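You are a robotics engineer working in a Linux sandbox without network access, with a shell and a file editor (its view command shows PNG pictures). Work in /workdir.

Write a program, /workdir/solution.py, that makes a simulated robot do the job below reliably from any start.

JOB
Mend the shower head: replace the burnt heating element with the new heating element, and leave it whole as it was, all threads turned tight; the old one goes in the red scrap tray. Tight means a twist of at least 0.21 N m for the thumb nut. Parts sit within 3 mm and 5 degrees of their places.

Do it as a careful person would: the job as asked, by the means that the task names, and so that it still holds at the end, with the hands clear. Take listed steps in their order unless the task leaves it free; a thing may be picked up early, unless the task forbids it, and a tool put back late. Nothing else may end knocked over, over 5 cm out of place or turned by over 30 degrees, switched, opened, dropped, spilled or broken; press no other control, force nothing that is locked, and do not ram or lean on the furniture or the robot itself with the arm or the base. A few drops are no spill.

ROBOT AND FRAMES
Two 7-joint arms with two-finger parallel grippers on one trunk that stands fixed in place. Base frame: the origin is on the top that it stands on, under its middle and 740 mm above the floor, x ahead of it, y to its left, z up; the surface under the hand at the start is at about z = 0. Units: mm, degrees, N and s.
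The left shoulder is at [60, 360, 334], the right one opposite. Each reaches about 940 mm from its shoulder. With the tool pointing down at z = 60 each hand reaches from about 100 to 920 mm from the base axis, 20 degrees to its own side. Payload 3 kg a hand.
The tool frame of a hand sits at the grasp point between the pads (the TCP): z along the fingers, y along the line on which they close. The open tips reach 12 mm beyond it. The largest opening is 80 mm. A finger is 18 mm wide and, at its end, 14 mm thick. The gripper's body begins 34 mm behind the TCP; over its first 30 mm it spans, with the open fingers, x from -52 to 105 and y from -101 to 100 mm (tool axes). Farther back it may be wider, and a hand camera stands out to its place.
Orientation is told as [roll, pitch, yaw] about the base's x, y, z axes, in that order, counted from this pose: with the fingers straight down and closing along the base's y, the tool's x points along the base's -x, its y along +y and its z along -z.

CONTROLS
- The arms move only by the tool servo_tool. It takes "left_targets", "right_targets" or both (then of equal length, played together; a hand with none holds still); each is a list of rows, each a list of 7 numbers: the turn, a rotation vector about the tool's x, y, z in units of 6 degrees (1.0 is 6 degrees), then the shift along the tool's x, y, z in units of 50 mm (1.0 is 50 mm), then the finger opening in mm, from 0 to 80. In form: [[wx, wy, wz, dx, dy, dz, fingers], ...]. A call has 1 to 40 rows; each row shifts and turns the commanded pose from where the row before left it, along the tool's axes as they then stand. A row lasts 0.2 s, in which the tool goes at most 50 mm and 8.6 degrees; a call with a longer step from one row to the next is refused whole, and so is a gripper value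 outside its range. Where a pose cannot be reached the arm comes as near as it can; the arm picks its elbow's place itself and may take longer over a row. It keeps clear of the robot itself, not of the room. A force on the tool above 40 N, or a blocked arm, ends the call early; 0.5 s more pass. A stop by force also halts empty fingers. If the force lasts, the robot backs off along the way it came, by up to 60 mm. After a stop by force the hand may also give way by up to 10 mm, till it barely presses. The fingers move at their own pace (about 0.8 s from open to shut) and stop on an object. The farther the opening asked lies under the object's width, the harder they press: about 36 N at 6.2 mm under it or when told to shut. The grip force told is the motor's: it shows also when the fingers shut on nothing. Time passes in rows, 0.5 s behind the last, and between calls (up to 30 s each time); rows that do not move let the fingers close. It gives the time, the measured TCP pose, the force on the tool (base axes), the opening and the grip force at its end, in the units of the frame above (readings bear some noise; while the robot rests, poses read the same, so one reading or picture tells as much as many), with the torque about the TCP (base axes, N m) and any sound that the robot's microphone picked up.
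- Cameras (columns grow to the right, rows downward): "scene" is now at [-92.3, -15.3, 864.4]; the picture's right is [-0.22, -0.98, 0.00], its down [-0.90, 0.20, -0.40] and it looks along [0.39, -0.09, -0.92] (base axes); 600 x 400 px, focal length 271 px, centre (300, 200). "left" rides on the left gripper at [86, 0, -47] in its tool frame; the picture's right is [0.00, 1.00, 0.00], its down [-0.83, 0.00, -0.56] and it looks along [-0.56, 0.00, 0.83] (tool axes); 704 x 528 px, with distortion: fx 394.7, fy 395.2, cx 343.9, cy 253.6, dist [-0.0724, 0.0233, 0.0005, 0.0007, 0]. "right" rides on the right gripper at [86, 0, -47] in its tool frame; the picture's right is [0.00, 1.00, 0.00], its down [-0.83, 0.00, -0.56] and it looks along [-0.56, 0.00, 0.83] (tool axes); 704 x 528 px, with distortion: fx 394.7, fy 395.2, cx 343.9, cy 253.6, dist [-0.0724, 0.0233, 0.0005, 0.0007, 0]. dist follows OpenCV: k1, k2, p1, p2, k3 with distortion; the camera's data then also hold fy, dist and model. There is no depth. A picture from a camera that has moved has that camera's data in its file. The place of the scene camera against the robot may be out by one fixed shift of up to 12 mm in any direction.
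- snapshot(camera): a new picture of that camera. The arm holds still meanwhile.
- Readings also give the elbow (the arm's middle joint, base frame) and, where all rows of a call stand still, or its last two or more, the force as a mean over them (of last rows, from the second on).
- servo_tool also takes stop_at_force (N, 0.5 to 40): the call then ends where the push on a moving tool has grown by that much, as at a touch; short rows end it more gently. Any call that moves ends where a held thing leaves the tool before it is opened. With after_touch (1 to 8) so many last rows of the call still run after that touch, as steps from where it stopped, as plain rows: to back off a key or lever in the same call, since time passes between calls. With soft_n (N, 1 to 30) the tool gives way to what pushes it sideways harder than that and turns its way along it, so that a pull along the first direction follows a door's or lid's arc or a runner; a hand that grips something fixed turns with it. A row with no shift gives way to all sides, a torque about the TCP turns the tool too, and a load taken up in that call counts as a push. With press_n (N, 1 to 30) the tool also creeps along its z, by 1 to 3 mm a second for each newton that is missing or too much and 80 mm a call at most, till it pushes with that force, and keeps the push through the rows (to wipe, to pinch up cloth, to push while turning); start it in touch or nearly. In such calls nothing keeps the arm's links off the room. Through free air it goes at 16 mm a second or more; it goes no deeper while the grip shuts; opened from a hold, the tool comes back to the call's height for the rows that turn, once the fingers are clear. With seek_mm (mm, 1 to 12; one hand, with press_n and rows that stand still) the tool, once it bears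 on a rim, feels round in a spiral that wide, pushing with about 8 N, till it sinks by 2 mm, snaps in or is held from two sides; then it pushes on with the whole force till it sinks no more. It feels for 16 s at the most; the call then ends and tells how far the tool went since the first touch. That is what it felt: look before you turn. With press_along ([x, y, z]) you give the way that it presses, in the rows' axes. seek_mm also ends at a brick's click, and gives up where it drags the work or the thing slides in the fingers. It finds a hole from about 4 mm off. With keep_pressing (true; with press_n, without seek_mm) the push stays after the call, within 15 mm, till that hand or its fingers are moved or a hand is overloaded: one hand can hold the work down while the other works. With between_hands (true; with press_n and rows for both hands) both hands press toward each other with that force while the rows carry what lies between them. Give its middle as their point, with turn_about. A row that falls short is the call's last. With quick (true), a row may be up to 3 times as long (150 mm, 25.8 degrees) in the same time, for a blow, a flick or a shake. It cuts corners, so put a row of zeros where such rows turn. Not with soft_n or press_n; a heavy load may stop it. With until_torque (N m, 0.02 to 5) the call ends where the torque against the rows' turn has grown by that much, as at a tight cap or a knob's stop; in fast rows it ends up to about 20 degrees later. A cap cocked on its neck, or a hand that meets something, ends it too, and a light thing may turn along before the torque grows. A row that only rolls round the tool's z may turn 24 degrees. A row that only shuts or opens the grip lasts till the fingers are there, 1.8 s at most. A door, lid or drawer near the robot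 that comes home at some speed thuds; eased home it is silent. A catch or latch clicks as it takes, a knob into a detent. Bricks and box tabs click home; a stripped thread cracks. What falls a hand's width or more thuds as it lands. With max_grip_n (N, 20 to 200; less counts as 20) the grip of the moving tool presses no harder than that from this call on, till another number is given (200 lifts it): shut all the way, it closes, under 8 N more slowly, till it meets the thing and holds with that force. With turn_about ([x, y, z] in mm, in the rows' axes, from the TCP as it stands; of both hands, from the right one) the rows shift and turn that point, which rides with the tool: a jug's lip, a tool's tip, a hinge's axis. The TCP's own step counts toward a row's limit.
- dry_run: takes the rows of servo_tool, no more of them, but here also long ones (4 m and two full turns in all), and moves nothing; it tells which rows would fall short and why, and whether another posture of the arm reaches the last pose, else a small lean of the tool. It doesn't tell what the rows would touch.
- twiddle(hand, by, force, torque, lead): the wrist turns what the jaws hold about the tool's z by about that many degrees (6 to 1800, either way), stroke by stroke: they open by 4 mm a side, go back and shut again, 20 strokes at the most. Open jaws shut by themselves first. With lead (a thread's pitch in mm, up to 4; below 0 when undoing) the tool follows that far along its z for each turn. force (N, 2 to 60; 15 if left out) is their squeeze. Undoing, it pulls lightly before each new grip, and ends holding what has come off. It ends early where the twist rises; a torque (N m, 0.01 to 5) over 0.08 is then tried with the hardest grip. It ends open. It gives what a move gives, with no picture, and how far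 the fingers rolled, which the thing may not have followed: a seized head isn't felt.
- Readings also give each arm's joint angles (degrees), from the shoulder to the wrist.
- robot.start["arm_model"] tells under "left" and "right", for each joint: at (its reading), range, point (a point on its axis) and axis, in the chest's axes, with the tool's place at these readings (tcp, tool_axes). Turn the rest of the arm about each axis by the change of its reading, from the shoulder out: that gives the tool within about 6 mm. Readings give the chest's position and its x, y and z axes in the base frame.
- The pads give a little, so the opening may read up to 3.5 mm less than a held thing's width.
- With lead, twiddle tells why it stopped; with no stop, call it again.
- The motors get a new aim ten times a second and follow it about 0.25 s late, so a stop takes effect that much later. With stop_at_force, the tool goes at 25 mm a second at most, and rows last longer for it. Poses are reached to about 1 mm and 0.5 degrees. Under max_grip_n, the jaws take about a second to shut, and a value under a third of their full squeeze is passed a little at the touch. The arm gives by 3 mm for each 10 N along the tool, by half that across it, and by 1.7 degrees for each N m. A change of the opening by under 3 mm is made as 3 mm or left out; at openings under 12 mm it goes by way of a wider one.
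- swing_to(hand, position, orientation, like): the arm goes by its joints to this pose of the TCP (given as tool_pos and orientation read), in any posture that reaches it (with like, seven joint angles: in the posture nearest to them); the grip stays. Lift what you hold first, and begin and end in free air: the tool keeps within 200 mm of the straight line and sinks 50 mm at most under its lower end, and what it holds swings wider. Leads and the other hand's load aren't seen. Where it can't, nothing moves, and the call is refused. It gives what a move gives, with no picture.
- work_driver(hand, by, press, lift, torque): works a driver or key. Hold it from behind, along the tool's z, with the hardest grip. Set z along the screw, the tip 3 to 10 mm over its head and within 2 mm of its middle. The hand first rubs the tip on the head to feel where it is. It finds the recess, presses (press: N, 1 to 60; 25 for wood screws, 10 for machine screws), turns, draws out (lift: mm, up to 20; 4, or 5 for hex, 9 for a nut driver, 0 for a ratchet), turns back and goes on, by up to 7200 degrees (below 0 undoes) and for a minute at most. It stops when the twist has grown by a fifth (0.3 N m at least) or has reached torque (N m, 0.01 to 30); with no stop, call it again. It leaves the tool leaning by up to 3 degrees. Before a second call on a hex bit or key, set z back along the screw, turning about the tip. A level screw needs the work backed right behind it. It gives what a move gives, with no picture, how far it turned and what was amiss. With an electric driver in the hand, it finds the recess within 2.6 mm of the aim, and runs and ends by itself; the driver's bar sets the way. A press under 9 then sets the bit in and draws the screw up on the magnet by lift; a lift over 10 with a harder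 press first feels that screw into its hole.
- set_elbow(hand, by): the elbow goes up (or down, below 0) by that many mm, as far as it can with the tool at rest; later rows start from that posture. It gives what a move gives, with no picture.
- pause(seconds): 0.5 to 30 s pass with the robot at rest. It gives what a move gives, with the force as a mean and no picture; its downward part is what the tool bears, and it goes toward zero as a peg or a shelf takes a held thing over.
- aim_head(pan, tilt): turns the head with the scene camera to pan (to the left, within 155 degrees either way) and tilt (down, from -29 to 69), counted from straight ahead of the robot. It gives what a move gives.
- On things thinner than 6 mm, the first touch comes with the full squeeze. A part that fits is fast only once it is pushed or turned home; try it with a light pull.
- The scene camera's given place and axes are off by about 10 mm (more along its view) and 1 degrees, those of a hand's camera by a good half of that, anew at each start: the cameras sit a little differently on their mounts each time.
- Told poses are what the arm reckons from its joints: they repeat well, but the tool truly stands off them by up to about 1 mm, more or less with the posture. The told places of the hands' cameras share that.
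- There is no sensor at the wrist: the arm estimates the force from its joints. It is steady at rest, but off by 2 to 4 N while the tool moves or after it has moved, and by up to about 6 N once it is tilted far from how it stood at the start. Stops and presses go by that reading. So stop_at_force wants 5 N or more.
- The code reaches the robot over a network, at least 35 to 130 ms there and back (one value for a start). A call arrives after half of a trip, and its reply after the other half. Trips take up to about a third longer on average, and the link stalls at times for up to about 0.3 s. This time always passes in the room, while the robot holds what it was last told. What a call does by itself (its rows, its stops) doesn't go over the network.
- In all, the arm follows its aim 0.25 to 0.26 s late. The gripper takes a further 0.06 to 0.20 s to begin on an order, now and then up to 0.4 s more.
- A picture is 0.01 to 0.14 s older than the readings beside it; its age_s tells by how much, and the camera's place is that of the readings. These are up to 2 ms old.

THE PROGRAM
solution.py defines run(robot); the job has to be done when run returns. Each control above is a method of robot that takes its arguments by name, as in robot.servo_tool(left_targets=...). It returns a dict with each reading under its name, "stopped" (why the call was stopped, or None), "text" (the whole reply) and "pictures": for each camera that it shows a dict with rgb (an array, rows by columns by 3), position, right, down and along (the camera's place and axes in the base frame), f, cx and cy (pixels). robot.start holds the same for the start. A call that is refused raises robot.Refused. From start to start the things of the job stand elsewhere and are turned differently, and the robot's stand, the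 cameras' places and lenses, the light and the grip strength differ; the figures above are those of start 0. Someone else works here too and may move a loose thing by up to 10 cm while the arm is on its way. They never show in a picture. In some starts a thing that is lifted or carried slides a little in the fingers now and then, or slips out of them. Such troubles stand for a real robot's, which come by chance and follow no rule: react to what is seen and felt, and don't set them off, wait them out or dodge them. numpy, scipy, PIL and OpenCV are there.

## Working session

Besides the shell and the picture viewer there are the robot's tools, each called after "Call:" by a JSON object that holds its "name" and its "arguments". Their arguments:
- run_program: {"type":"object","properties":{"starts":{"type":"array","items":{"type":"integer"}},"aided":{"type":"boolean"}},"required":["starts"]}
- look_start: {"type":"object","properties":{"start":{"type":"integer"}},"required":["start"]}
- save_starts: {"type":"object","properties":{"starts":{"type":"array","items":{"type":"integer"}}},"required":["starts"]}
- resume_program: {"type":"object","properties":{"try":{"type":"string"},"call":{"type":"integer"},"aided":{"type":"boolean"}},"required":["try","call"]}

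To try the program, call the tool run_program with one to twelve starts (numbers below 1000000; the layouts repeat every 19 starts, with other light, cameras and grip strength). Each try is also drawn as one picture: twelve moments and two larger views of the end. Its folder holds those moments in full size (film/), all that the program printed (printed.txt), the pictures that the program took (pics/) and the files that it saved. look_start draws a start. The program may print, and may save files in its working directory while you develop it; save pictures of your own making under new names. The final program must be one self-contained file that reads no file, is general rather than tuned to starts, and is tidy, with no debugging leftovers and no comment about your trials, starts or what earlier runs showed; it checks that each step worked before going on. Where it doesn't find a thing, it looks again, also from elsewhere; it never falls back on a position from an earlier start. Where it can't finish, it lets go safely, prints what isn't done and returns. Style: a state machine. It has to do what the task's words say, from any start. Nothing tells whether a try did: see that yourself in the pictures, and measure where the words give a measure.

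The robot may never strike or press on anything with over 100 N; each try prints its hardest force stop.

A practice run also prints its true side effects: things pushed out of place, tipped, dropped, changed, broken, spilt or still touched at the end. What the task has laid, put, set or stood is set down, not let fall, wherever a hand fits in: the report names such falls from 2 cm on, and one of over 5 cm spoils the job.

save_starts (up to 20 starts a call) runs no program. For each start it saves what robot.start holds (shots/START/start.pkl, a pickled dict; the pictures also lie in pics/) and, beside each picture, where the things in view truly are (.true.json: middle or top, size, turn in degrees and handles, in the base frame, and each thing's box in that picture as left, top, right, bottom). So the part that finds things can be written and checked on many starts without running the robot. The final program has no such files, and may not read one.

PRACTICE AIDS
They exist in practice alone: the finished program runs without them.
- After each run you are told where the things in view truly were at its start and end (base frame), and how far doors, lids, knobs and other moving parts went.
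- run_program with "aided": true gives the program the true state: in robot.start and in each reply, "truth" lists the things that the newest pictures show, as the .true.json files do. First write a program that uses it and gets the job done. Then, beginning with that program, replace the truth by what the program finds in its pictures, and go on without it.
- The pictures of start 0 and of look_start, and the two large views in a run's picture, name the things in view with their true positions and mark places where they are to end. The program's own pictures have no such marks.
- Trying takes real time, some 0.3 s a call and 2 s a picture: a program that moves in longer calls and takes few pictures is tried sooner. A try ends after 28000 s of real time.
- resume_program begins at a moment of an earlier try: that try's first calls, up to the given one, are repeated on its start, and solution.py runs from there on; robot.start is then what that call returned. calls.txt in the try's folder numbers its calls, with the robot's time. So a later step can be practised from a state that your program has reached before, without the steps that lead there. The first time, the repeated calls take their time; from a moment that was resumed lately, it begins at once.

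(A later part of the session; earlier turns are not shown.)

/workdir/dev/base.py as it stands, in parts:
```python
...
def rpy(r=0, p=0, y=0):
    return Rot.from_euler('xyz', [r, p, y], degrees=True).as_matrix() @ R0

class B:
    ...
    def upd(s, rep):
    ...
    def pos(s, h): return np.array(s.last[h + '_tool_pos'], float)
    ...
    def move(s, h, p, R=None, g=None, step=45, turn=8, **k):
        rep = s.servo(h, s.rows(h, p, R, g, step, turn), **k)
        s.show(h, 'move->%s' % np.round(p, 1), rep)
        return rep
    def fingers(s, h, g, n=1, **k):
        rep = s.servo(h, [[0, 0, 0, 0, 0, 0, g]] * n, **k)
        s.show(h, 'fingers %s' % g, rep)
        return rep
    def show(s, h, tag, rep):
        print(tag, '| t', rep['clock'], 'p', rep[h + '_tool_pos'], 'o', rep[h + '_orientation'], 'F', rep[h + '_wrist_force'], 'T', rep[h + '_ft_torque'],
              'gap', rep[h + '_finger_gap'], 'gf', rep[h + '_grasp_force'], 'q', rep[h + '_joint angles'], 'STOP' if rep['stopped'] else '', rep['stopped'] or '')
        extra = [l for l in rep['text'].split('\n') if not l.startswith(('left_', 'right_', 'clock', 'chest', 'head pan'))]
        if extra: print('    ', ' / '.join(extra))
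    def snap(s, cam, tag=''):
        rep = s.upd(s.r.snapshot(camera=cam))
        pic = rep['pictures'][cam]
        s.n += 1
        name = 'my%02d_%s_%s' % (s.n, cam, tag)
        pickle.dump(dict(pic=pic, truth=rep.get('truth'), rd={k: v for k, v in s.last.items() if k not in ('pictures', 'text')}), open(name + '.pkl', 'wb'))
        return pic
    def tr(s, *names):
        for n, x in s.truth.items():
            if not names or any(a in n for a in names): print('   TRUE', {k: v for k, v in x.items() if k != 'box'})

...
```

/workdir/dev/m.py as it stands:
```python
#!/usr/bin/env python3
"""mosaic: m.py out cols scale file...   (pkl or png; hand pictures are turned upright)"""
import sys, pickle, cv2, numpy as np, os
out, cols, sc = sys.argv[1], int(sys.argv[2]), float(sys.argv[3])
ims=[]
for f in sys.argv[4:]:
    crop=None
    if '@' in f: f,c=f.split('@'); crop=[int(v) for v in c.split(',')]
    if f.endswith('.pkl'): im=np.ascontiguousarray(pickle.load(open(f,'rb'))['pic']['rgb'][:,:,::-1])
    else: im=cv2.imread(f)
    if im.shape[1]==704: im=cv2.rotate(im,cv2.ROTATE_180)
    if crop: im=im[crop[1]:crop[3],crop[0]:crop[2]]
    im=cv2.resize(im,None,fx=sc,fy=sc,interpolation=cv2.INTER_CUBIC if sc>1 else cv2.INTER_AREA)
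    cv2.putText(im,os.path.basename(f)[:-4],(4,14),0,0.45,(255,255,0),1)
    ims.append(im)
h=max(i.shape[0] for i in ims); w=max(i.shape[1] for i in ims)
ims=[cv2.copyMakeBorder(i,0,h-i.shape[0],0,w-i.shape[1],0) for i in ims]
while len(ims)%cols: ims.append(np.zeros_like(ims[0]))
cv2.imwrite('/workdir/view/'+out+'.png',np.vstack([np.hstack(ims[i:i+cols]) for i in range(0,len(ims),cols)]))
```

View /workdir/view/a.png

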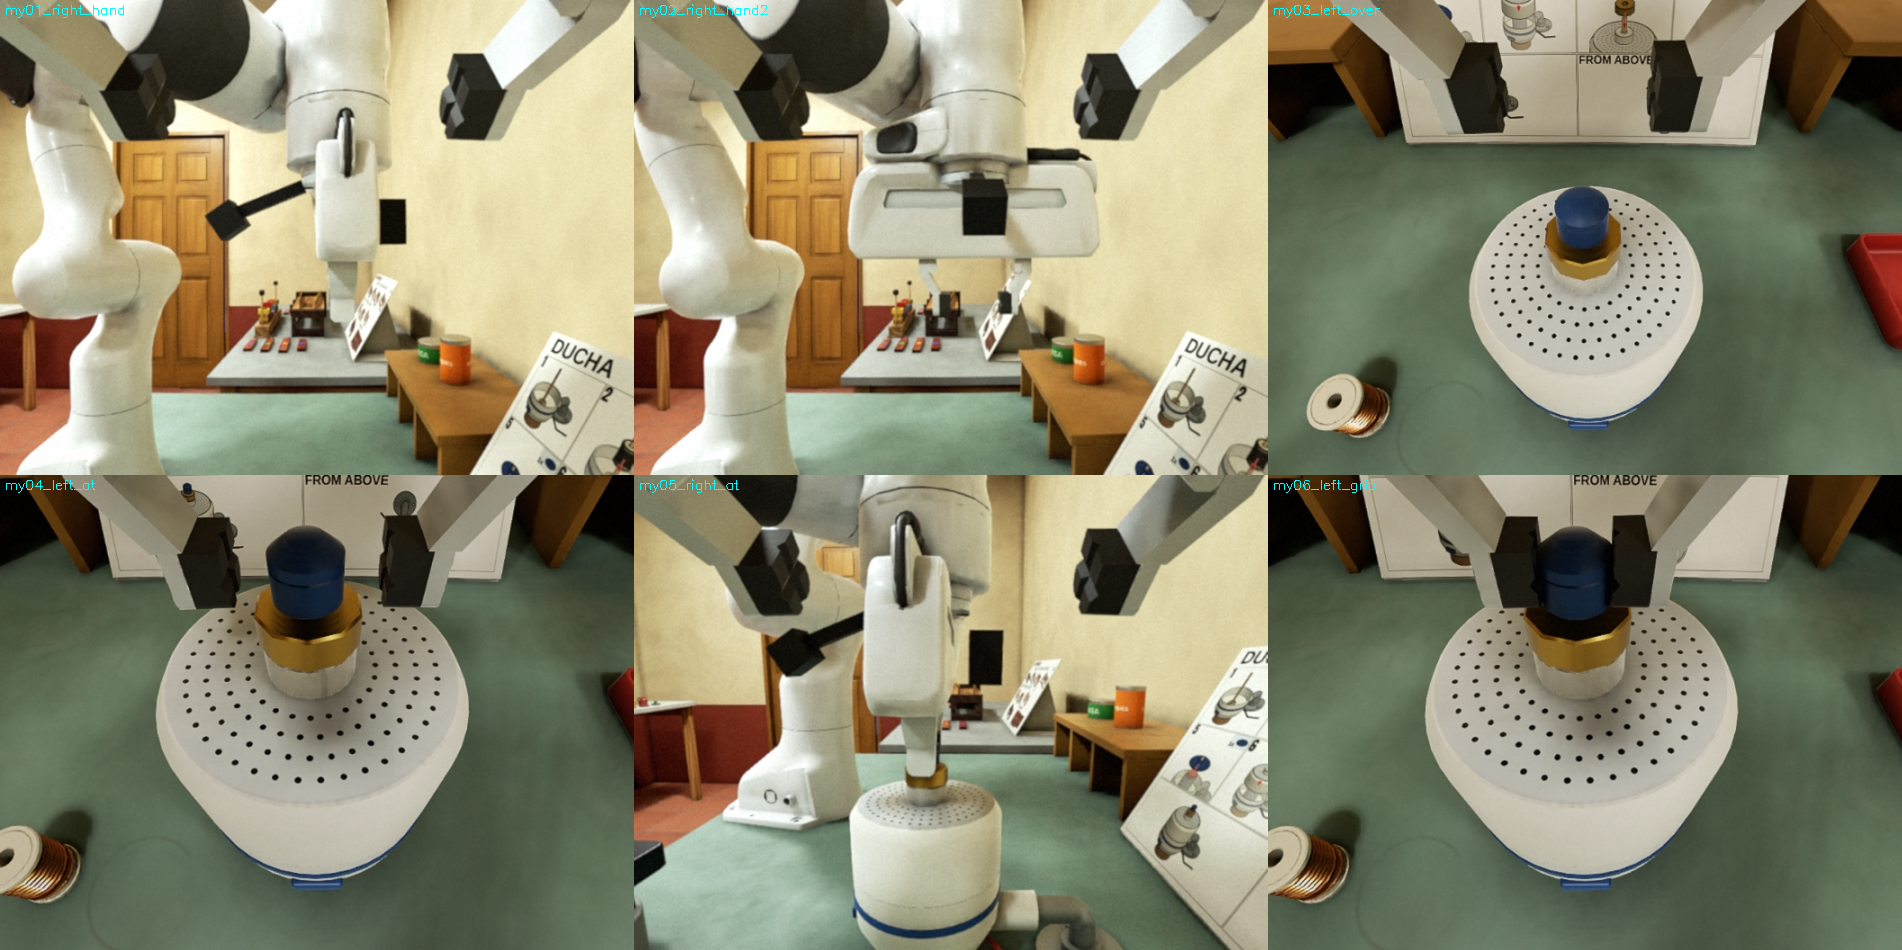

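```bash
cd /workdir; python3 - <<'EOF'
s=open('dev/m.py').read()
s=s.replace("for f in sys.argv[4:]:\n    crop=None\n    if '@' in f: f,c=f.split('@'); crop=[int(v) for v in c.split(',')]\n",
"import glob\nitems=[]\nfor f in sys.argv[4:]:\n    crop=None\n    if '@' in f: f,c=f.split('@'); crop=[int(v) for v in c.split(',')]\n    items+=[(g,crop) for g in sorted(glob.glob(f))]\nfor f,crop in items:\n")
open('dev/m.py','w').write(s)
s=open('dev/base.py').read()
s=s.replace("if not l.startswith(('left_', 'right_', 'clock', 'chest', 'head pan'))]","if not l.startswith(('left_', 'right_', 'clock', 'chest', 'head pan')) and 'joints allow' not in l]")
s=s.replace(", 'q', rep[h + '_joint angles'], 'STOP' if rep['stopped'] else '', rep['stopped'] or '')",", 'STOP' if rep['stopped'] else '')")
s=s.replace("print('   TRUE', {k: v for k, v in x.items() if k != 'box'})","print('   TRUE', n, x.get('centre', x.get('top')), x['size'], 'yaw', x['yaw'], 'tilt', x.get('tilt'), x.get('foot_top_z'))")
open('dev/base.py','w').write(s)
EOF
dev/m.py a 4 1.6 runs/004_start0/my01*.pkl@220,60,500,360 runs/004_start0/my02*.pkl@220,60,500,360 runs/004_start0/my03*.pkl@220,200,500,500 runs/004_start0/my08*.pkl@220,0,500,300
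cat > dev/e4.py <<'EOF'
def run(robot):
    b = B(robot)
    H = np.array([270., 40, 0])
    b.move('left', H + [0,0,168], rpy(), step=15)
    for k in range(6):
        rep = b.upd(robot.twiddle(hand='left', by=-1080, force=20, lead=-1.25))
        b.show('left', 'twiddle', rep)
        b.snap('left', 'tw')
        b.tr('nut', 'spray')
        if rep['left_grasp_force'] > 3: break
EOF
cat dev/base.py dev/e4.py > solution.py
```

```text
(no output)
```

View /workdir/view/a.png

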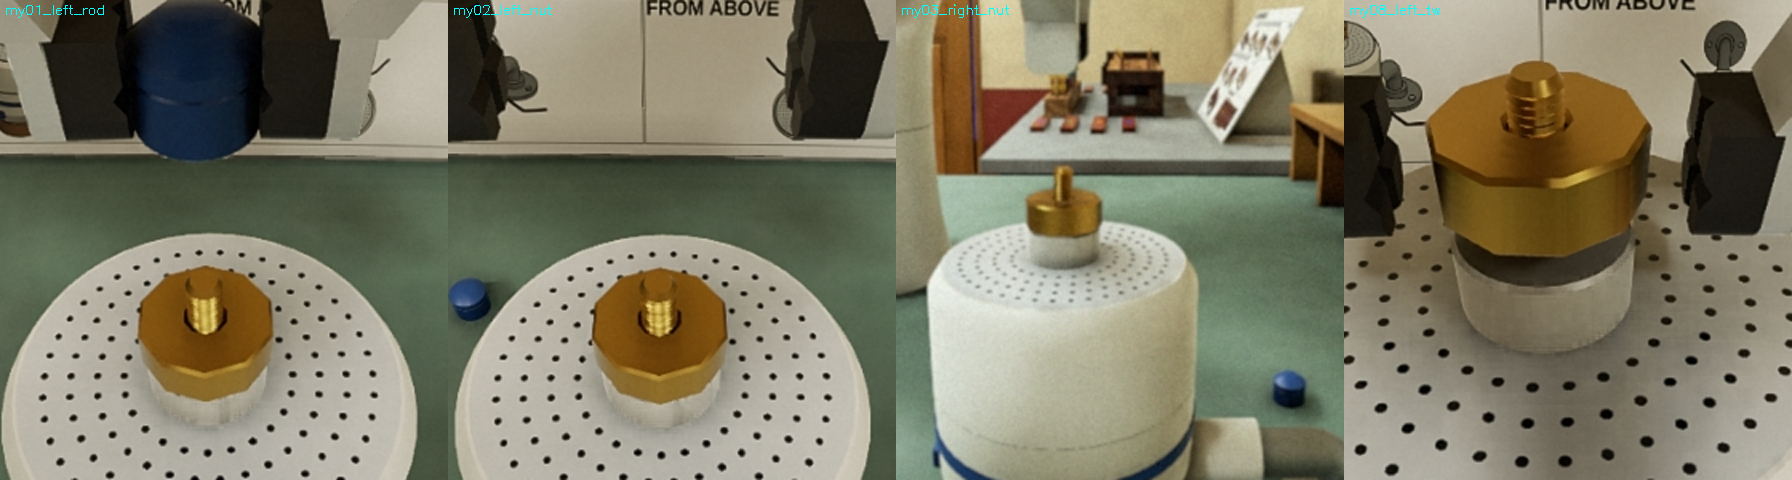

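Call:
{"name": "resume_program", "arguments": {"try": "004_start0", "call": 43, "aided": true}}

```text
start 0: the program ran to its end; ended at 273 s after 3 calls; force stops 0; side effects: du nut is still touched; picture: runs/005_start0/film.png
truly, at the start (base frame, mm): heating element middle [227.0, 206.0, 21.0], turned -1.0 degrees; spray head middle [270.0, 40.0, 120.0], turned -90.0 degrees; thumb nut middle [270.0, 40.0, 158.0], turned -90.0 degrees; end cap middle [270.0, 40.0, 175.0], turned -90.0 degrees; scrap top [320.0, -260.0, 4.0], turned -90.0 degrees; washer tin middle [640.0, 500.0, 159.0], turned -90.0 degrees; putty tin middle [640.0, -480.0, 146.0], turned -90.0 degrees; shower leaflet middle [619.0, 53.0, 133.0], turned -91.0 degrees
truly, at the end (base frame, mm): heating element middle [227.0, 206.0, 21.0], turned -1.0 degrees; spray head middle [270.0, 40.0, 120.0], turned -64.0 degrees; thumb nut middle [270.0, 40.0, 171.0], turned 141.0 degrees; end cap middle [400.0, 149.0, 9.0], turned -90.0 degrees; scrap top [320.0, -260.0, 4.0], turned -90.0 degrees; red scrap tray middle [320.0, -260.0, 14.0], turned -90.0 degrees; shower leaflet middle [619.0, 53.0, 133.0], turned -91.0 degrees
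move->[270.  40. 168.] | t 213.9 p [269.8, 40.5, 167.8] o [0.2, -0.1, 0.3] F [0.9, -1.8, -0.2] T [0.16, 0.14, 0.16] gap 45.4 gf 0.0 
twiddle | t 272.9 p [269.9, 39.9, 175.8] o [0.1, -0.4, 80.2] F [-0.5, -1.0, -2.5] T [0.2, -0.12, 0.02] gap 30.4 gf 17.5 STOP
     fingers rolled: -680.0 / strokes: 6 / stopped: it has come off its thread and is still held
   TRUE spray head [270.0, 40.0, 120.0] [112.0, 112.0, 64.0] yaw -64.0 tilt 0 [88.0, 152.0]
   TRUE thumb nut [270.0, 40.0, 171.0] [32.0, 32.0, 12.0] yaw 141.0 tilt 0 [165.0, 177.0]
```

```bash
cd /workdir; cat > dev/e5.py <<'EOF'
def run(robot):
    b = B(robot)
    H = np.array([270., 40, 0])
    b.grip['left'] = 0
    b.move('left', H + [0,0,200], step=10)
    b.move('left', H + [0,0,230], rpy())
    b.snap('left', 'nut')
    b.tr('nut')
    b.move('left', [400, 230, 230], rpy())
    b.move('left', [400, 230, 25], rpy())
    b.move('left', [400, 230, 5], rpy(), step=5, stop_at_force=6)
    b.fingers('left', 50)
    b.move('left', [400, 230, 230], rpy())
    b.move('left', H + [0,0,230], rpy())
    b.snap('left', 'hub')
    b.move('left', H + [0,0,170], rpy())
    b.move('left', H + [0,0,145], rpy(), step=5, stop_at_force=6)
    b.move('left', b.pos('left') + [0,0,1.5], rpy())
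    b.fingers('left', 0, max_grip_n=60)
    b.snap('left', 'hubheld')
    b.move('left', H + [0,0,200], rpy(), step=10)
    b.snap('right', 'lift')
    b.move('left', H + [0,0,270], rpy(), step=15)
    b.snap('right', 'lift')
    b.snap('left', 'lift')
    b.tr()
    b.move('left', [400, 380, 270], rpy())
    b.move('left', [400, 380, 80], rpy())
    b.move('left', [400, 380, 55], rpy(), step=5, stop_at_force=6)
    b.fingers('left', 50)
    b.move('left', [400, 380, 250], rpy())
    b.snap('left', 'parked')
    b.move('left', H + [0,0,230], rpy())
    b.snap('left', 'inside')
    b.snap('right', 'inside')
    b.tr()
EOF
cat dev/base.py dev/e5.py > solution.py
```

```text
(no output)
```

Call:
{"name": "resume_program", "arguments": {"try": "005_start0", "call": 46, "aided": true}}

```text
start 0: the program ran to its end; ended at 307 s after 29 calls; force stops 0; side effects: none; picture: runs/006_start0/film.png
truly, at the start (base frame, mm): heating element middle [227.0, 206.0, 21.0], turned -1.0 degrees; spray head middle [270.0, 40.0, 120.0], turned -90.0 degrees; thumb nut middle [270.0, 40.0, 158.0], turned -90.0 degrees; end cap middle [270.0, 40.0, 175.0], turned -90.0 degrees; scrap top [320.0, -260.0, 4.0], turned -90.0 degrees; washer tin middle [640.0, 500.0, 159.0], turned -90.0 degrees; putty tin middle [640.0, -480.0, 146.0], turned -90.0 degrees; shower leaflet middle [619.0, 53.0, 133.0], turned -91.0 degrees
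truly, at the end (base frame, mm): heating element middle [227.0, 206.0, 21.0], turned -1.0 degrees; heating chamber middle [270.0, 40.0, 86.0], turned -90.0 degrees; filter screen middle [270.0, 40.0, 126.0], turned -90.0 degrees; spray head middle [400.0, 380.0, 32.0], turned -68.0 degrees; thumb nut middle [400.0, 230.0, 6.0], turned 67.0 degrees; end cap middle [400.0, 149.0, 9.0], turned -90.0 degrees; scrap top [320.0, -260.0, 4.0], turned -90.0 degrees; red scrap tray middle [320.0, -260.0, 14.0], turned -90.0 degrees; shower leaflet middle [619.0, 53.0, 133.0], turned -91.0 degrees
.0, 18.0]
   TRUE scrap [320.0, -260.0, 4.0] [114.0, 94.0] yaw -90.0 tilt None None
   TRUE red scrap tray [320.0, -260.0, 14.0] [120.0, 100.0, 28.0] yaw -90.0 tilt 0 [0.0, 28.0]
   TRUE shower leaflet [619.0, 53.0, 133.0] [420.0, 193.0, 265.0] yaw -91.0 tilt 0 [0.0, 265.0]
   TRUE washer tin [640.0, 500.0, 159.0] [58.0, 58.0, 85.0] yaw -90.0 tilt 0 [116.0, 201.0]
   TRUE heating chamber [270.0, 40.0, 86.0] [47.0, 47.0, 47.0] yaw -90.0 tilt 0 [62.0, 109.0]
   TRUE filter screen [270.0, 40.0, 126.0] [80.0, 80.0, 16.0] yaw -90.0 tilt 0 [118.0, 134.0]
move->[400 380 270] | t 298.0 p [399.8, 380.3, 270.7] o [-0.1, -0.2, 0.0] F [1.7, -2.0, 0.2] T [0.41, 0.11, 0.05] gap 27.4 gf 36.2 
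move->[400 380  80] | t 299.6 p [400.2, 380.1, 79.8] o [0.0, -0.2, 0.0] F [0.0, -1.8, -3.9] T [0.23, -0.1, 0.11] gap 27.4 gf 35.8 
move->[400 380  55] | t 301.2 p [400.0, 380.2, 63.4] o [0.1, 0.3, -0.1] F [-0.6, -1.6, -1.9] T [0.24, -0.12, 0.07] gap 27.4 gf 35.8 STOP
     stopped in row 5 (left hand): the force on the tool changed by as much as was asked; the commanded pose now lies on the row's line, as far along as the tool got
fingers 50 | t 302.2 p [400.0, 380.2, 63.4] o [0.1, 0.3, -0.1] F [-0.5, -1.2, -1.8] T [0.32, -0.11, 0.07] gap 49.5 gf 0.1 
move->[400 380 250] | t 303.8 p [399.1, 380.3, 250.6] o [0.0, -0.2, -0.1] F [0.9, -1.1, -0.8] T [0.24, -0.06, 0.14] gap 49.5 gf 0.1 
move->[270.  40. 230.] | t 306.4 p [271.1, 39.1, 228.7] o [0.3, -0.2, 0.1] F [-1.7, 1.7, -0.1] T [-0.13, -0.21, 0.16] gap 49.5 gf 0.0 
   TRUE heating element [227.0, 206.0, 21.0] [35.0, 35.0, 42.0] yaw -1.0 tilt 0 [0.0, 42.0]
   TRUE spray head [400.0, 380.0, 32.0] [112.0, 112.0, 64.0] yaw -68.0 tilt 0 [0.0, 64.0]
   TRUE thumb nut [400.0, 230.0, 6.0] [32.0, 32.0, 12.0] yaw 67.0 tilt 0 [0.0, 12.0]
   TRUE end cap [400.0, 149.0, 9.0] [20.0, 20.0, 18.0] yaw -90.0 tilt 0 [0.0, 18.0]
   TRUE scrap [320.0, -260.0, 4.0] [114.0, 94.0] yaw -90.0 tilt None None
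   TRUE red scrap tray [320.0, -260.0, 14.0] [120.0, 100.0, 28.0] yaw -90.0 tilt 0 [0.0, 28.0]
   TRUE shower leaflet [619.0, 53.0, 133.0] [420.0, 193.0, 265.0] yaw -91.0 tilt 0 [0.0, 265.0]
   TRUE washer tin [640.0, 500.0, 159.0] [58.0, 58.0, 85.0] yaw -90.0 tilt 0 [116.0, 201.0]
   TRUE heating chamber [270.0, 40.0, 86.0] [47.0, 47.0, 47.0] yaw -90.0 tilt 0 [62.0, 109.0]
   TRUE filter screen [270.0, 40.0, 126.0] [80.0, 80.0, 16.0] yaw -90.0 tilt 0 [118.0, 134.0]
   TRUE grease tin [640.0, 630.0, 139.0] [74.0, 74.0, 45.0] yaw -90.0 tilt 0 [116.0, 161.0]
```

```bash
cd /workdir; cut -c1-190 runs/006_start0/printed.txt | head -32;  dev/m.py a 3 0.9 runs/006_start0/my0[134569]*.pkl runs/006_start0/my0[8]*.pkl
```

```text
move->[270.  40. 200.] | t 274.2 p [269.6, 40.6, 199.6] o [0.1, -0.4, 80.2] F [1.0, -0.6, -1.5] T [0.13, 0.04, 0.01] gap 29.2 gf 35.6 
move->[270.  40. 230.] | t 277.1 p [270.2, 39.8, 230.8] o [0.0, 0.0, 0.0] F [-0.3, -1.4, -2.3] T [0.34, -0.02, 0.15] gap 29.2 gf 36.1 
   TRUE thumb nut [270.0, 40.0, 225.0] [32.0, 32.0, 12.0] yaw 67.0 tilt 0 [219.0, 231.0]
move->[400 230 230] | t 279.0 p [399.1, 230.1, 230.5] o [-0.1, 0.0, 0.2] F [0.9, -1.7, -2.2] T [0.28, 0.08, 0.06] gap 29.2 gf 35.8 
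move->[400 230  25] | t 280.6 p [401.0, 230.4, 25.5] o [0.2, 0.1, -0.1] F [-0.9, -2.9, -0.9] T [0.43, -0.1, 0.19] gap 29.2 gf 35.7 
move->[400 230   5] | t 282.2 p [400.4, 230.9, 12.3] o [0.2, 0.1, -0.2] F [-0.2, -0.9, 2.6] T [0.14, -0.04, 0.19] gap 29.2 gf 36.2 STOP
     stopped in row 5 (left hand): the force on the tool changed by as much as was asked; the commanded pose now lies on the row's line, as far along as the tool got
fingers 50 | t 283.4 p [400.3, 230.0, 12.4] o [0.2, 0.1, -0.2] F [-0.3, -1.3, 1.5] T [0.19, -0.08, 0.2] gap 50.2 gf 0.1 
move->[400 230 230] | t 285.0 p [399.1, 230.7, 229.8] o [-0.3, -0.3, 0.1] F [0.7, -2.4, -0.6] T [0.25, -0.03, 0.14] gap 50.2 gf 0.0 
move->[270.  40. 230.] | t 286.8 p [269.9, 39.9, 230.3] o [0.3, -0.2, -0.1] F [0.9, -1.0, -0.3] T [0.26, 0.11, 0.11] gap 50.2 gf 0.1 
move->[270.  40. 170.] | t 287.9 p [269.5, 39.6, 170.5] o [-0.4, 0.3, 0.1] F [0.0, 0.0, 0.2] T [0.03, -0.11, 0.23] gap 50.2 gf 0.1 
move->[270.  40. 145.] | t 289.9 p [270.5, 40.2, 150.3] o [0.1, 0.2, 0.1] F [0.6, -1.4, -0.2] T [0.21, 0.04, 0.12] gap 50.2 gf 0.0 STOP
     stopped in row 6 (left hand): the force on the tool changed by as much as was asked; the commanded pose now lies on the row's line, as far along as the tool got
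move->[270.5  40.2 151.8] | t 290.7 p [270.5, 40.4, 151.8] o [0.0, -0.3, 0.1] F [-0.9, -2.1, 0.7] T [0.33, -0.19, 0.13] gap 50.2 gf 0.0 
fingers 0 | t 291.9 p [270.5, 40.4, 151.8] o [0.0, -0.3, 0.1] F [-0.6, -2.2, 0.9] T [0.32, -0.13, 0.13] gap 27.4 gf 36.3 
move->[270.  40. 200.] | t 293.6 p [269.7, 40.1, 199.5] o [0.0, 0.2, 0.1] F [0.7, -1.2, -0.8] T [0.22, 0.16, 0.1] gap 27.4 gf 36.0 
move->[270.  40. 270.] | t 295.3 p [269.5, 40.3, 270.6] o [0.0, 0.2, -0.4] F [0.3, -1.2, -2.1] T [0.14, -0.05, 0.11] gap 27.4 gf 35.5 
   TRUE heating element [227.0, 206.0, 21.0] [35.0, 35.0, 42.0] yaw -1.0 tilt 0 [0.0, 42.0]
   TRUE spray head [269.0, 40.0, 239.0] [112.0, 112.0, 64.0] yaw -68.0 tilt 0 [207.0, 271.0]
   TRUE thumb nut [400.0, 230.0, 6.0] [32.0, 32.0, 12.0] yaw 67.0 tilt 0 [0.0, 12.0]
   TRUE end cap [400.0, 149.0, 9.0] [20.0, 20.0, 18.0] yaw -90.0 tilt 0 [0.0, 18.0]
   TRUE scrap [320.0, -260.0, 4.0] [114.0, 94.0] yaw -90.0 tilt None None
   TRUE red scrap tray [320.0, -260.0, 14.0] [120.0, 100.0, 28.0] yaw -90.0 tilt 0 [0.0, 28.0]
   TRUE shower leaflet [619.0, 53.0, 133.0] [420.0, 193.0, 265.0] yaw -91.0 tilt 0 [0.0, 265.0]
   TRUE washer tin [640.0, 500.0, 159.0] [58.0, 58.0, 85.0] yaw -90.0 tilt 0 [116.0, 201.0]
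   TRUE heating chamber [270.0, 40.0, 86.0] [47.0, 47.0, 47.0] yaw -90.0 tilt 0 [62.0, 109.0]
   TRUE filter screen [270.0, 40.0, 126.0] [80.0, 80.0, 16.0] yaw -90.0 tilt 0 [118.0, 134.0]
move->[400 380 270] | t 298.0 p [399.8, 380.3, 270.7] o [-0.1, -0.2, 0.0] F [1.7, -2.0, 0.2] T [0.41, 0.11, 0.05] gap 27.4 gf 36.2 
move->[400 380  80] | t 299.6 p [400.2, 380.1, 79.8] o [0.0, -0.2, 0.0] F [0.0, -1.8, -3.9] T [0.23, -0.1, 0.11] gap 27.4 gf 35.8 
move->[400 380  55] | t 301.2 p [400.0, 380.2, 63.4] o [0.1, 0.3, -0.1] F [-0.6, -1.6, -1.9] T [0.24, -0.12, 0.07] gap 27.4 gf 35.8 STOP
     stopped in row 5 (left hand): the force on the tool changed by as much as was asked; the commanded pose now lies on the row's line, as far along as the tool got
fingers 50 | t 302.2 p [400.0, 380.2, 63.4] o [0.1, 0.3, -0.1] F [-0.5, -1.2, -1.8] T [0.32, -0.11, 0.07] gap 49.5 gf 0.1 
```

View /workdir/view/a.png

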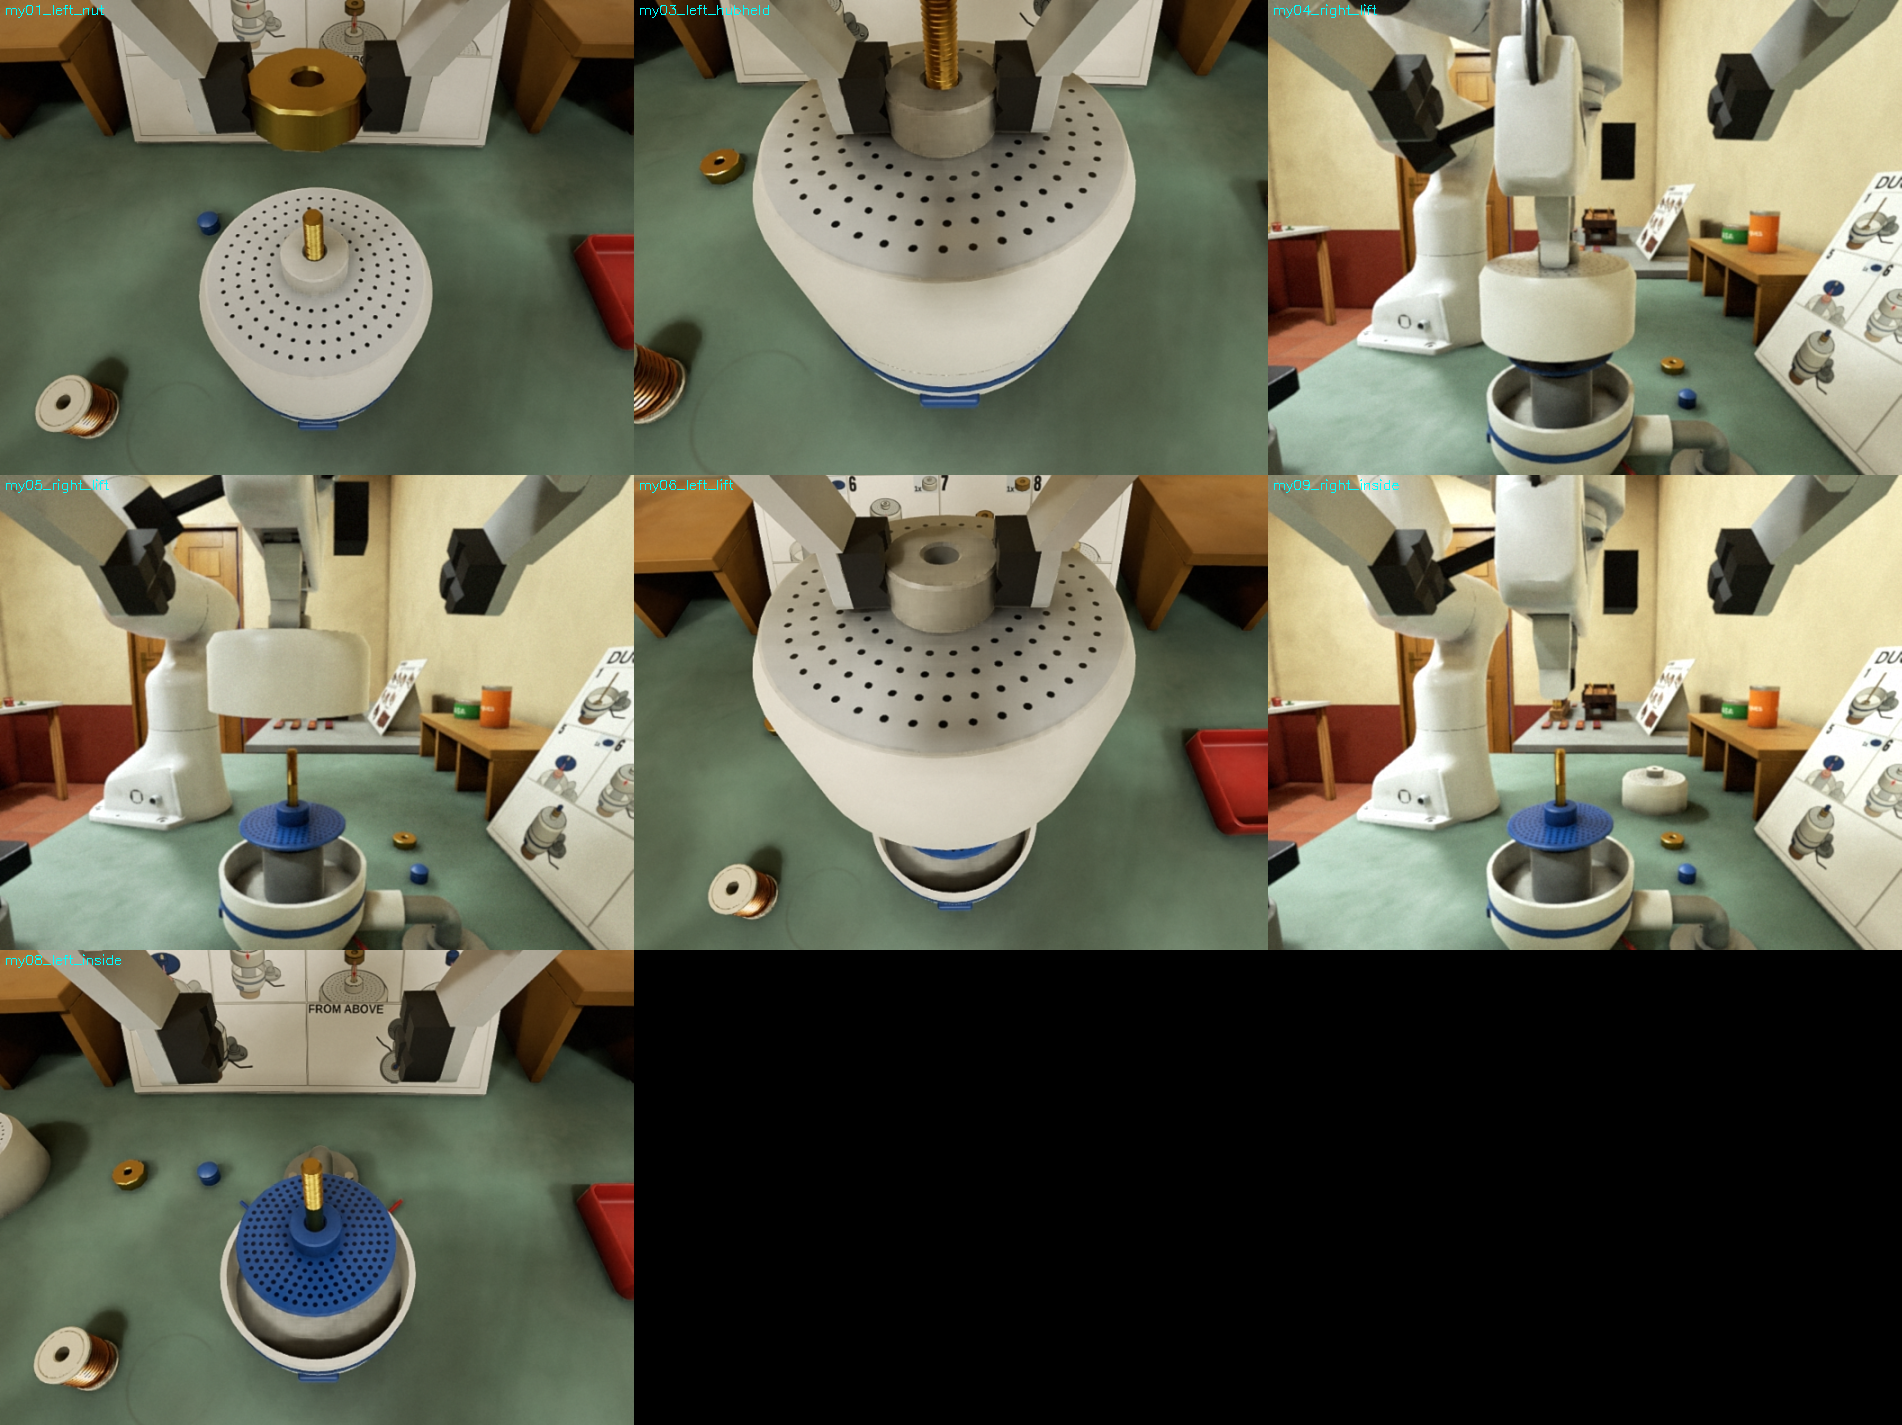

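```bash
cd /workdir; python3 - <<'EOF'
import cv2, pickle, numpy as np
a=pickle.load(open('runs/002_start0/my04_left_side.pkl','rb'))['pic']['rgb'][::-1,::-1,::-1]
b=pickle.load(open('runs/003_start0/my02_right_hand2.pkl','rb'))['pic']['rgb'][::-1,::-1,::-1]
c=pickle.load(open('runs/003_start0/my01_right_hand.pkl','rb'))['pic']['rgb'][::-1,::-1,::-1]
def g(im,gam=0.45): return (255*(im/255.)**gam).astype(np.uint8)
A=cv2.resize(g(b[30:180,90:240]),None,fx=4,fy=4,interpolation=cv2.INTER_CUBIC)
B=cv2.resize(g(b[30:180,470:620]),None,fx=4,fy=4,interpolation=cv2.INTER_CUBIC)
C=cv2.resize(b[250:400,310:460],None,fx=4,fy=4,interpolation=cv2.INTER_CUBIC)
cv2.imwrite('view/a.png',np.hstack([A,B,C]))
EOF
cat > dev/kin.py <<'EOF'
import pickle, numpy as np
from scipy.spatial.transform import Rotation as Rot
from scipy.optimize import least_squares
R0=np.diag([-1.,1,-1])
def rpy(r=0,p=0,y=0): return Rot.from_euler('xyz',[r,p,y],degrees=True).as_matrix()@R0
st=pickle.load(open('/workdir/shots/0/start.pkl','rb'))
def rod(a,t):
    K=np.array([[0,-a[2],a[1]],[a[2],0,-a[0]],[-a[1],a[0],0]]); return np.eye(3)+np.sin(t)*K+(1-np.cos(t))*K@K
class Arm:
    def __init__(s,h):
        m=st['arm_model'][h]; c=np.array(st['chest position'])
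        s.q0=np.array(m['at']); s.rng=np.array(m['range']); s.P=np.array(m['point'])+c; s.A=np.array(m['axis']); s.A/=np.linalg.norm(s.A,axis=1)[:,None]
        s.tcp=np.array(m['tcp'])+c; s.T=np.array(m['tool_axes']).T
    def fk(s,q):
        R=np.eye(3); t=np.zeros(3); pts=[]; ax=[]
        for i in range(7):
            pts.append(R@s.P[i]+t); ax.append(R@s.A[i])
            Ri=rod(s.A[i],np.radians(q[i]-s.q0[i]))
            t=t+R@(s.P[i]-Ri@s.P[i]); R=R@Ri
        return R@s.tcp+t,R@s.T,np.array(pts),np.array(ax)
    def ik(s,p,R,q=None,it=200):
        q=np.array(s.q0 if q is None else q,float); mid=s.rng.mean(1); half=(s.rng[:,1]-s.rng[:,0])/2
        for k in range(it):
            pp,RR,pts,ax=s.fk(q)
            e=np.r_[(p-pp)/300,Rot.from_matrix(R@RR.T).as_rotvec()]
            J=np.vstack([np.cross(ax,pp-pts).T/300,ax.T])
            Ji=J.T@np.linalg.inv(J@J.T+1e-3*np.eye(6))
            u=(q-mid)/half
            dq=Ji@e+(np.eye(7)-Ji@J)@(-0.3*u**5)*(k<it-10)
            dq*=min(1,0.2/max(1e-9,abs(dq).max()))
            q=np.clip(q+np.degrees(dq),s.rng[:,0],s.rng[:,1])
        return q,np.linalg.norm(e[:3])*300,np.degrees(np.linalg.norm(e[3:]))
    def margin(s,q): return np.minimum(q-s.rng[:,0],s.rng[:,1]-q)
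EOF
python3 - <<'EOF'
import sys; sys.path.insert(0,'/workdir/dev')
from kin import *
np.set_printoptions(precision=0,suppress=True,linewidth=200)
L=Arm('left')
print(L.fk([24.1,-14.4,34.9,158.1,15.0,35.1,45.6])[0])
for tilt in (0,45):
  print('tilt',tilt)
  for z in (13,100,180,280):
    row=[]
    for d in (200,240,280,320,360,420,500,600,700):
        a=np.radians(-50); p=np.array([60+d*np.cos(a),360+d*np.sin(a),z])
        q,e,r=L.ik(p,rpy(0,tilt,-50),[50,-10,0,140,0,60,0],it=80)
        row.append('%d:%s%d(j%d,q3=%d)'%(d,'X' if e>1 else '',L.margin(q).min(),L.margin(q).argmin()+1,q[2]))
    print(z,' '.join(row))
EOF
```

```text
[270.  41. 179.]
tilt 0
13 200:X0(j4,q3=2) 240:X0(j4,q3=2) 280:1(j4,q3=1) 320:8(j4,q3=0) 360:14(j4,q3=0) 420:24(j4,q3=0) 500:39(j4,q3=0) 600:59(j2,q3=0) 700:46(j2,q3=0)
100 200:X0(j2,q3=0) 240:X0(j4,q3=5) 280:X0(j4,q3=2) 320:3(j4,q3=1) 360:10(j4,q3=1) 420:21(j4,q3=1) 500:36(j4,q3=0) 600:57(j4,q3=0) 700:56(j2,q3=0)
180 200:X0(j4,q3=1) 240:X0(j4,q3=4) 280:X0(j4,q3=2) 320:4(j4,q3=1) 360:11(j4,q3=1) 420:22(j4,q3=1) 500:37(j4,q3=1) 600:58(j4,q3=1) 700:63(j2,q3=0)
280 200:X0(j4,q3=1) 240:0(j4,q3=1) 280:5(j4,q3=1) 320:11(j4,q3=1) 360:17(j4,q3=1) 420:27(j4,q3=1) 500:41(j4,q3=1) 600:62(j4,q3=1) 700:69(j2,q3=0)
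tilt 45
13 200:16(j4,q3=0) 240:23(j4,q3=0) 280:30(j4,q3=0) 320:37(j4,q3=0) 360:45(j4,q3=0) 420:58(j4,q3=0) 500:50(j2,q3=0) 600:31(j2,q3=0) 700:X18(j2,q3=0)
100 200:12(j4,q3=1) 240:20(j4,q3=1) 280:27(j4,q3=1) 320:35(j4,q3=1) 360:43(j4,q3=1) 420:55(j4,q3=1) 500:60(j2,q3=0) 600:41(j2,q3=0) 700:X21(j4,q3=0)
180 200:13(j4,q3=1) 240:20(j4,q3=1) 280:28(j4,q3=1) 320:35(j4,q3=1) 360:43(j4,q3=1) 420:56(j4,q3=1) 500:68(j2,q3=0) 600:47(j2,q3=0) 700:X19(j4,q3=0)
280 200:19(j4,q3=1) 240:26(j4,q3=1) 280:33(j4,q3=1) 320:40(j4,q3=1) 360:48(j4,q3=1) 420:61(j4,q3=1) 500:70(j6,q3=1) 600:46(j4,q3=0) 700:X19(j4,q3=0)
```

View /workdir/view/a.png

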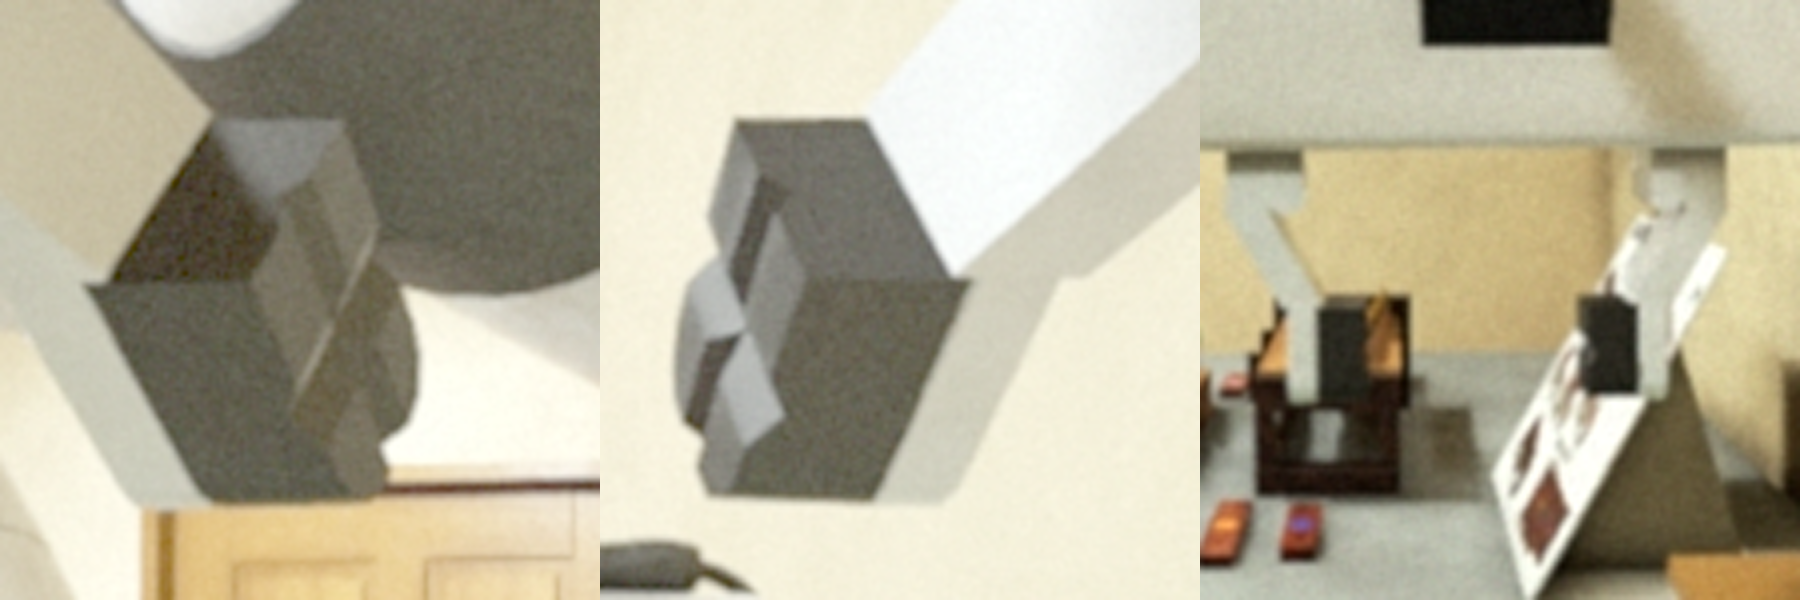

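```bash
cd /workdir; cat > dev/e6.py <<'EOF'
def run(robot):
    b = B(robot)
    H = np.array([270., 40, 0])
    R = rpy(0, 47, -56.7)
    b.move('left', H + [0,0,240], R, g=50)
    b.snap('left', 'over')
    b.move('left', H + [0,0,190], R)
    b.snap('left', 'over')
    b.move('left', H + [0,0,130], R, step=5, stop_at_force=6)
    b.move('left', b.pos('left') + [0,0,1.5], R)
    b.snap('left', 'at')
    b.snap('right', 'at')
    b.fingers('left', 0, max_grip_n=200)
    b.snap('left', 'held')
    b.move('left', H + [0,0,215], R, step=10)
    b.snap('left', 'up')
    b.tr('filter', 'washer', 'seal', 'ring')
    P = np.array([520., 260, 0])
    R2 = rpy(0, 47, -20)
    b.move('left', P + [0,0,215], R2)
    b.move('left', P + [0,0,40], R2)
    b.move('left', P + [0,0,10], R2, step=5, stop_at_force=6)
    b.fingers('left', 50)
    b.move('left', P + [0,0,100], R2)
    b.snap('left', 'parked')
    b.move('left', P + [0,0,220], R2)
    b.move('left', H + [0,0,220], R, g=60)
    b.move('left', H + [0,0,190], R)
    b.snap('left', 'over')
    b.snap('right', 'over')
    b.tr()
EOF
cat dev/base.py dev/e6.py > solution.py; tail -3 runs/006_start0/calls.txt
```

```text
73 306.4 s servo_tool
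74 306.5 s snapshot
75 306.6 s snapshot
```

Call:
{"name": "resume_program", "arguments": {"try": "006_start0", "call": 75, "aided": true}}

```text
start 0: the program ran to its end; ended at 324 s after 23 calls; force stops 5, the hardest at 49 N; side effects: none; picture: runs/007_start0/film.png
truly, at the start (base frame, mm): heating element middle [227.0, 206.0, 21.0], turned -1.0 degrees; spray head middle [270.0, 40.0, 120.0], turned -90.0 degrees; thumb nut middle [270.0, 40.0, 158.0], turned -90.0 degrees; end cap middle [270.0, 40.0, 175.0], turned -90.0 degrees; scrap top [320.0, -260.0, 4.0], turned -90.0 degrees; washer tin middle [640.0, 500.0, 159.0], turned -90.0 degrees; putty tin middle [640.0, -480.0, 146.0], turned -90.0 degrees; shower leaflet middle [619.0, 53.0, 133.0], turned -91.0 degrees
truly, at the end (base frame, mm): heating element middle [227.0, 206.0, 21.0], turned -1.0 degrees; heating chamber middle [270.0, 40.0, 86.0], turned -90.0 degrees; filter screen middle [270.0, 40.0, 126.0], turned -90.0 degrees; spray head middle [400.0, 380.0, 32.0], turned -68.0 degrees; thumb nut middle [400.0, 230.0, 6.0], turned 67.0 degrees; end cap middle [400.0, 149.0, 9.0], turned -90.0 degrees; scrap top [320.0, -260.0, 4.0], turned -90.0 degrees; red scrap tray middle [320.0, -260.0, 14.0], turned -90.0 degrees; shower leaflet middle [619.0, 53.0, 133.0], turned -91.0 degrees
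 hand): the force on the tool passed its limit at 40 N (the readings are from after the stop); the commanded pose is now the measured one
move->[520. 260.  10.] | t 318.3 p [270.4, 40.6, 186.6] o [-2.7, 46.7, -57.0] F [0.8, -2.0, 1.2] T [-0.11, 0.08, 0.27] gap 7.3 gf 36.1 STOP
     stops so far: 3, the hardest at 49 N / stopped in row 2 (left hand): the force on the tool changed by as much as was asked; the commanded pose now lies on the row's line, as far along as the tool got
fingers 50 | t 319.5 p [270.4, 40.6, 186.5] o [-2.7, 46.7, -56.8] F [2.2, -0.9, -0.4] T [-0.02, 0.17, 0.35] gap 50.4 gf 0.0 
     stops so far: 3, the hardest at 49 N
move->[520. 260. 100.] | t 320.5 p [288.6, 56.9, 180.5] o [-3.5, 47.1, -53.6] F [-0.5, -3.8, -2.1] T [0.15, 0.08, 0.4] gap 57.1 gf 0.8 STOP
     stops so far: 4, the hardest at 49 N / stopped in row 3 (left hand): the force on the tool passed its limit at 40 N (the readings are from after the stop); the commanded pose is now the measured one
move->[520. 260. 220.] | t 321.6 p [288.3, 56.8, 180.4] o [-4.0, 47.1, -53.3] F [-2.6, -2.2, -0.5] T [-0.04, -0.03, 0.43] gap 56.4 gf 2.3 STOP
     stops so far: 5, the hardest at 49 N / stopped in row 2 (left hand): the force on the tool passed its limit at 44 N (the readings are from after the stop); the commanded pose is now the measured one
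move->[270.  40. 220.] | t 322.6 p [270.5, 40.8, 219.9] o [-0.2, 46.8, -56.4] F [1.5, 0.1, -0.3] T [-0.02, 0.01, 0.18] gap 60.1 gf 0.0 
     stops so far: 5, the hardest at 49 N
move->[270.  40. 190.] | t 323.4 p [268.7, 39.9, 190.4] o [0.4, 47.3, -56.8] F [1.2, -1.5, 1.2] T [-0.18, 0.08, 0.27] gap 60.1 gf 0.0 
     stops so far: 5, the hardest at 49 N
   TRUE heating element [227.0, 206.0, 21.0] [35.0, 35.0, 42.0] yaw -1.0 tilt 0 [0.0, 42.0]
   TRUE heating chamber [270.0, 40.0, 86.0] [47.0, 47.0, 47.0] yaw -90.0 tilt 0 [62.0, 109.0]
   TRUE filter screen [270.0, 40.0, 126.0] [80.0, 80.0, 16.0] yaw -90.0 tilt 0 [118.0, 134.0]
   TRUE spray head [400.0, 380.0, 32.0] [112.0, 112.0, 64.0] yaw -68.0 tilt 0 [0.0, 64.0]
   TRUE thumb nut [400.0, 230.0, 6.0] [32.0, 32.0, 12.0] yaw 67.0 tilt 0 [0.0, 12.0]
   TRUE end cap [400.0, 149.0, 9.0] [20.0, 20.0, 18.0] yaw -90.0 tilt 0 [0.0, 18.0]
   TRUE scrap [320.0, -260.0, 4.0] [114.0, 94.0] yaw -90.0 tilt None None
   TRUE red scrap tray [320.0, -260.0, 14.0] [120.0, 100.0, 28.0] yaw -90.0 tilt 0 [0.0, 28.0]
   TRUE shower leaflet [619.0, 53.0, 133.0] [420.0, 193.0, 265.0] yaw -91.0 tilt 0 [0.0, 265.0]
```

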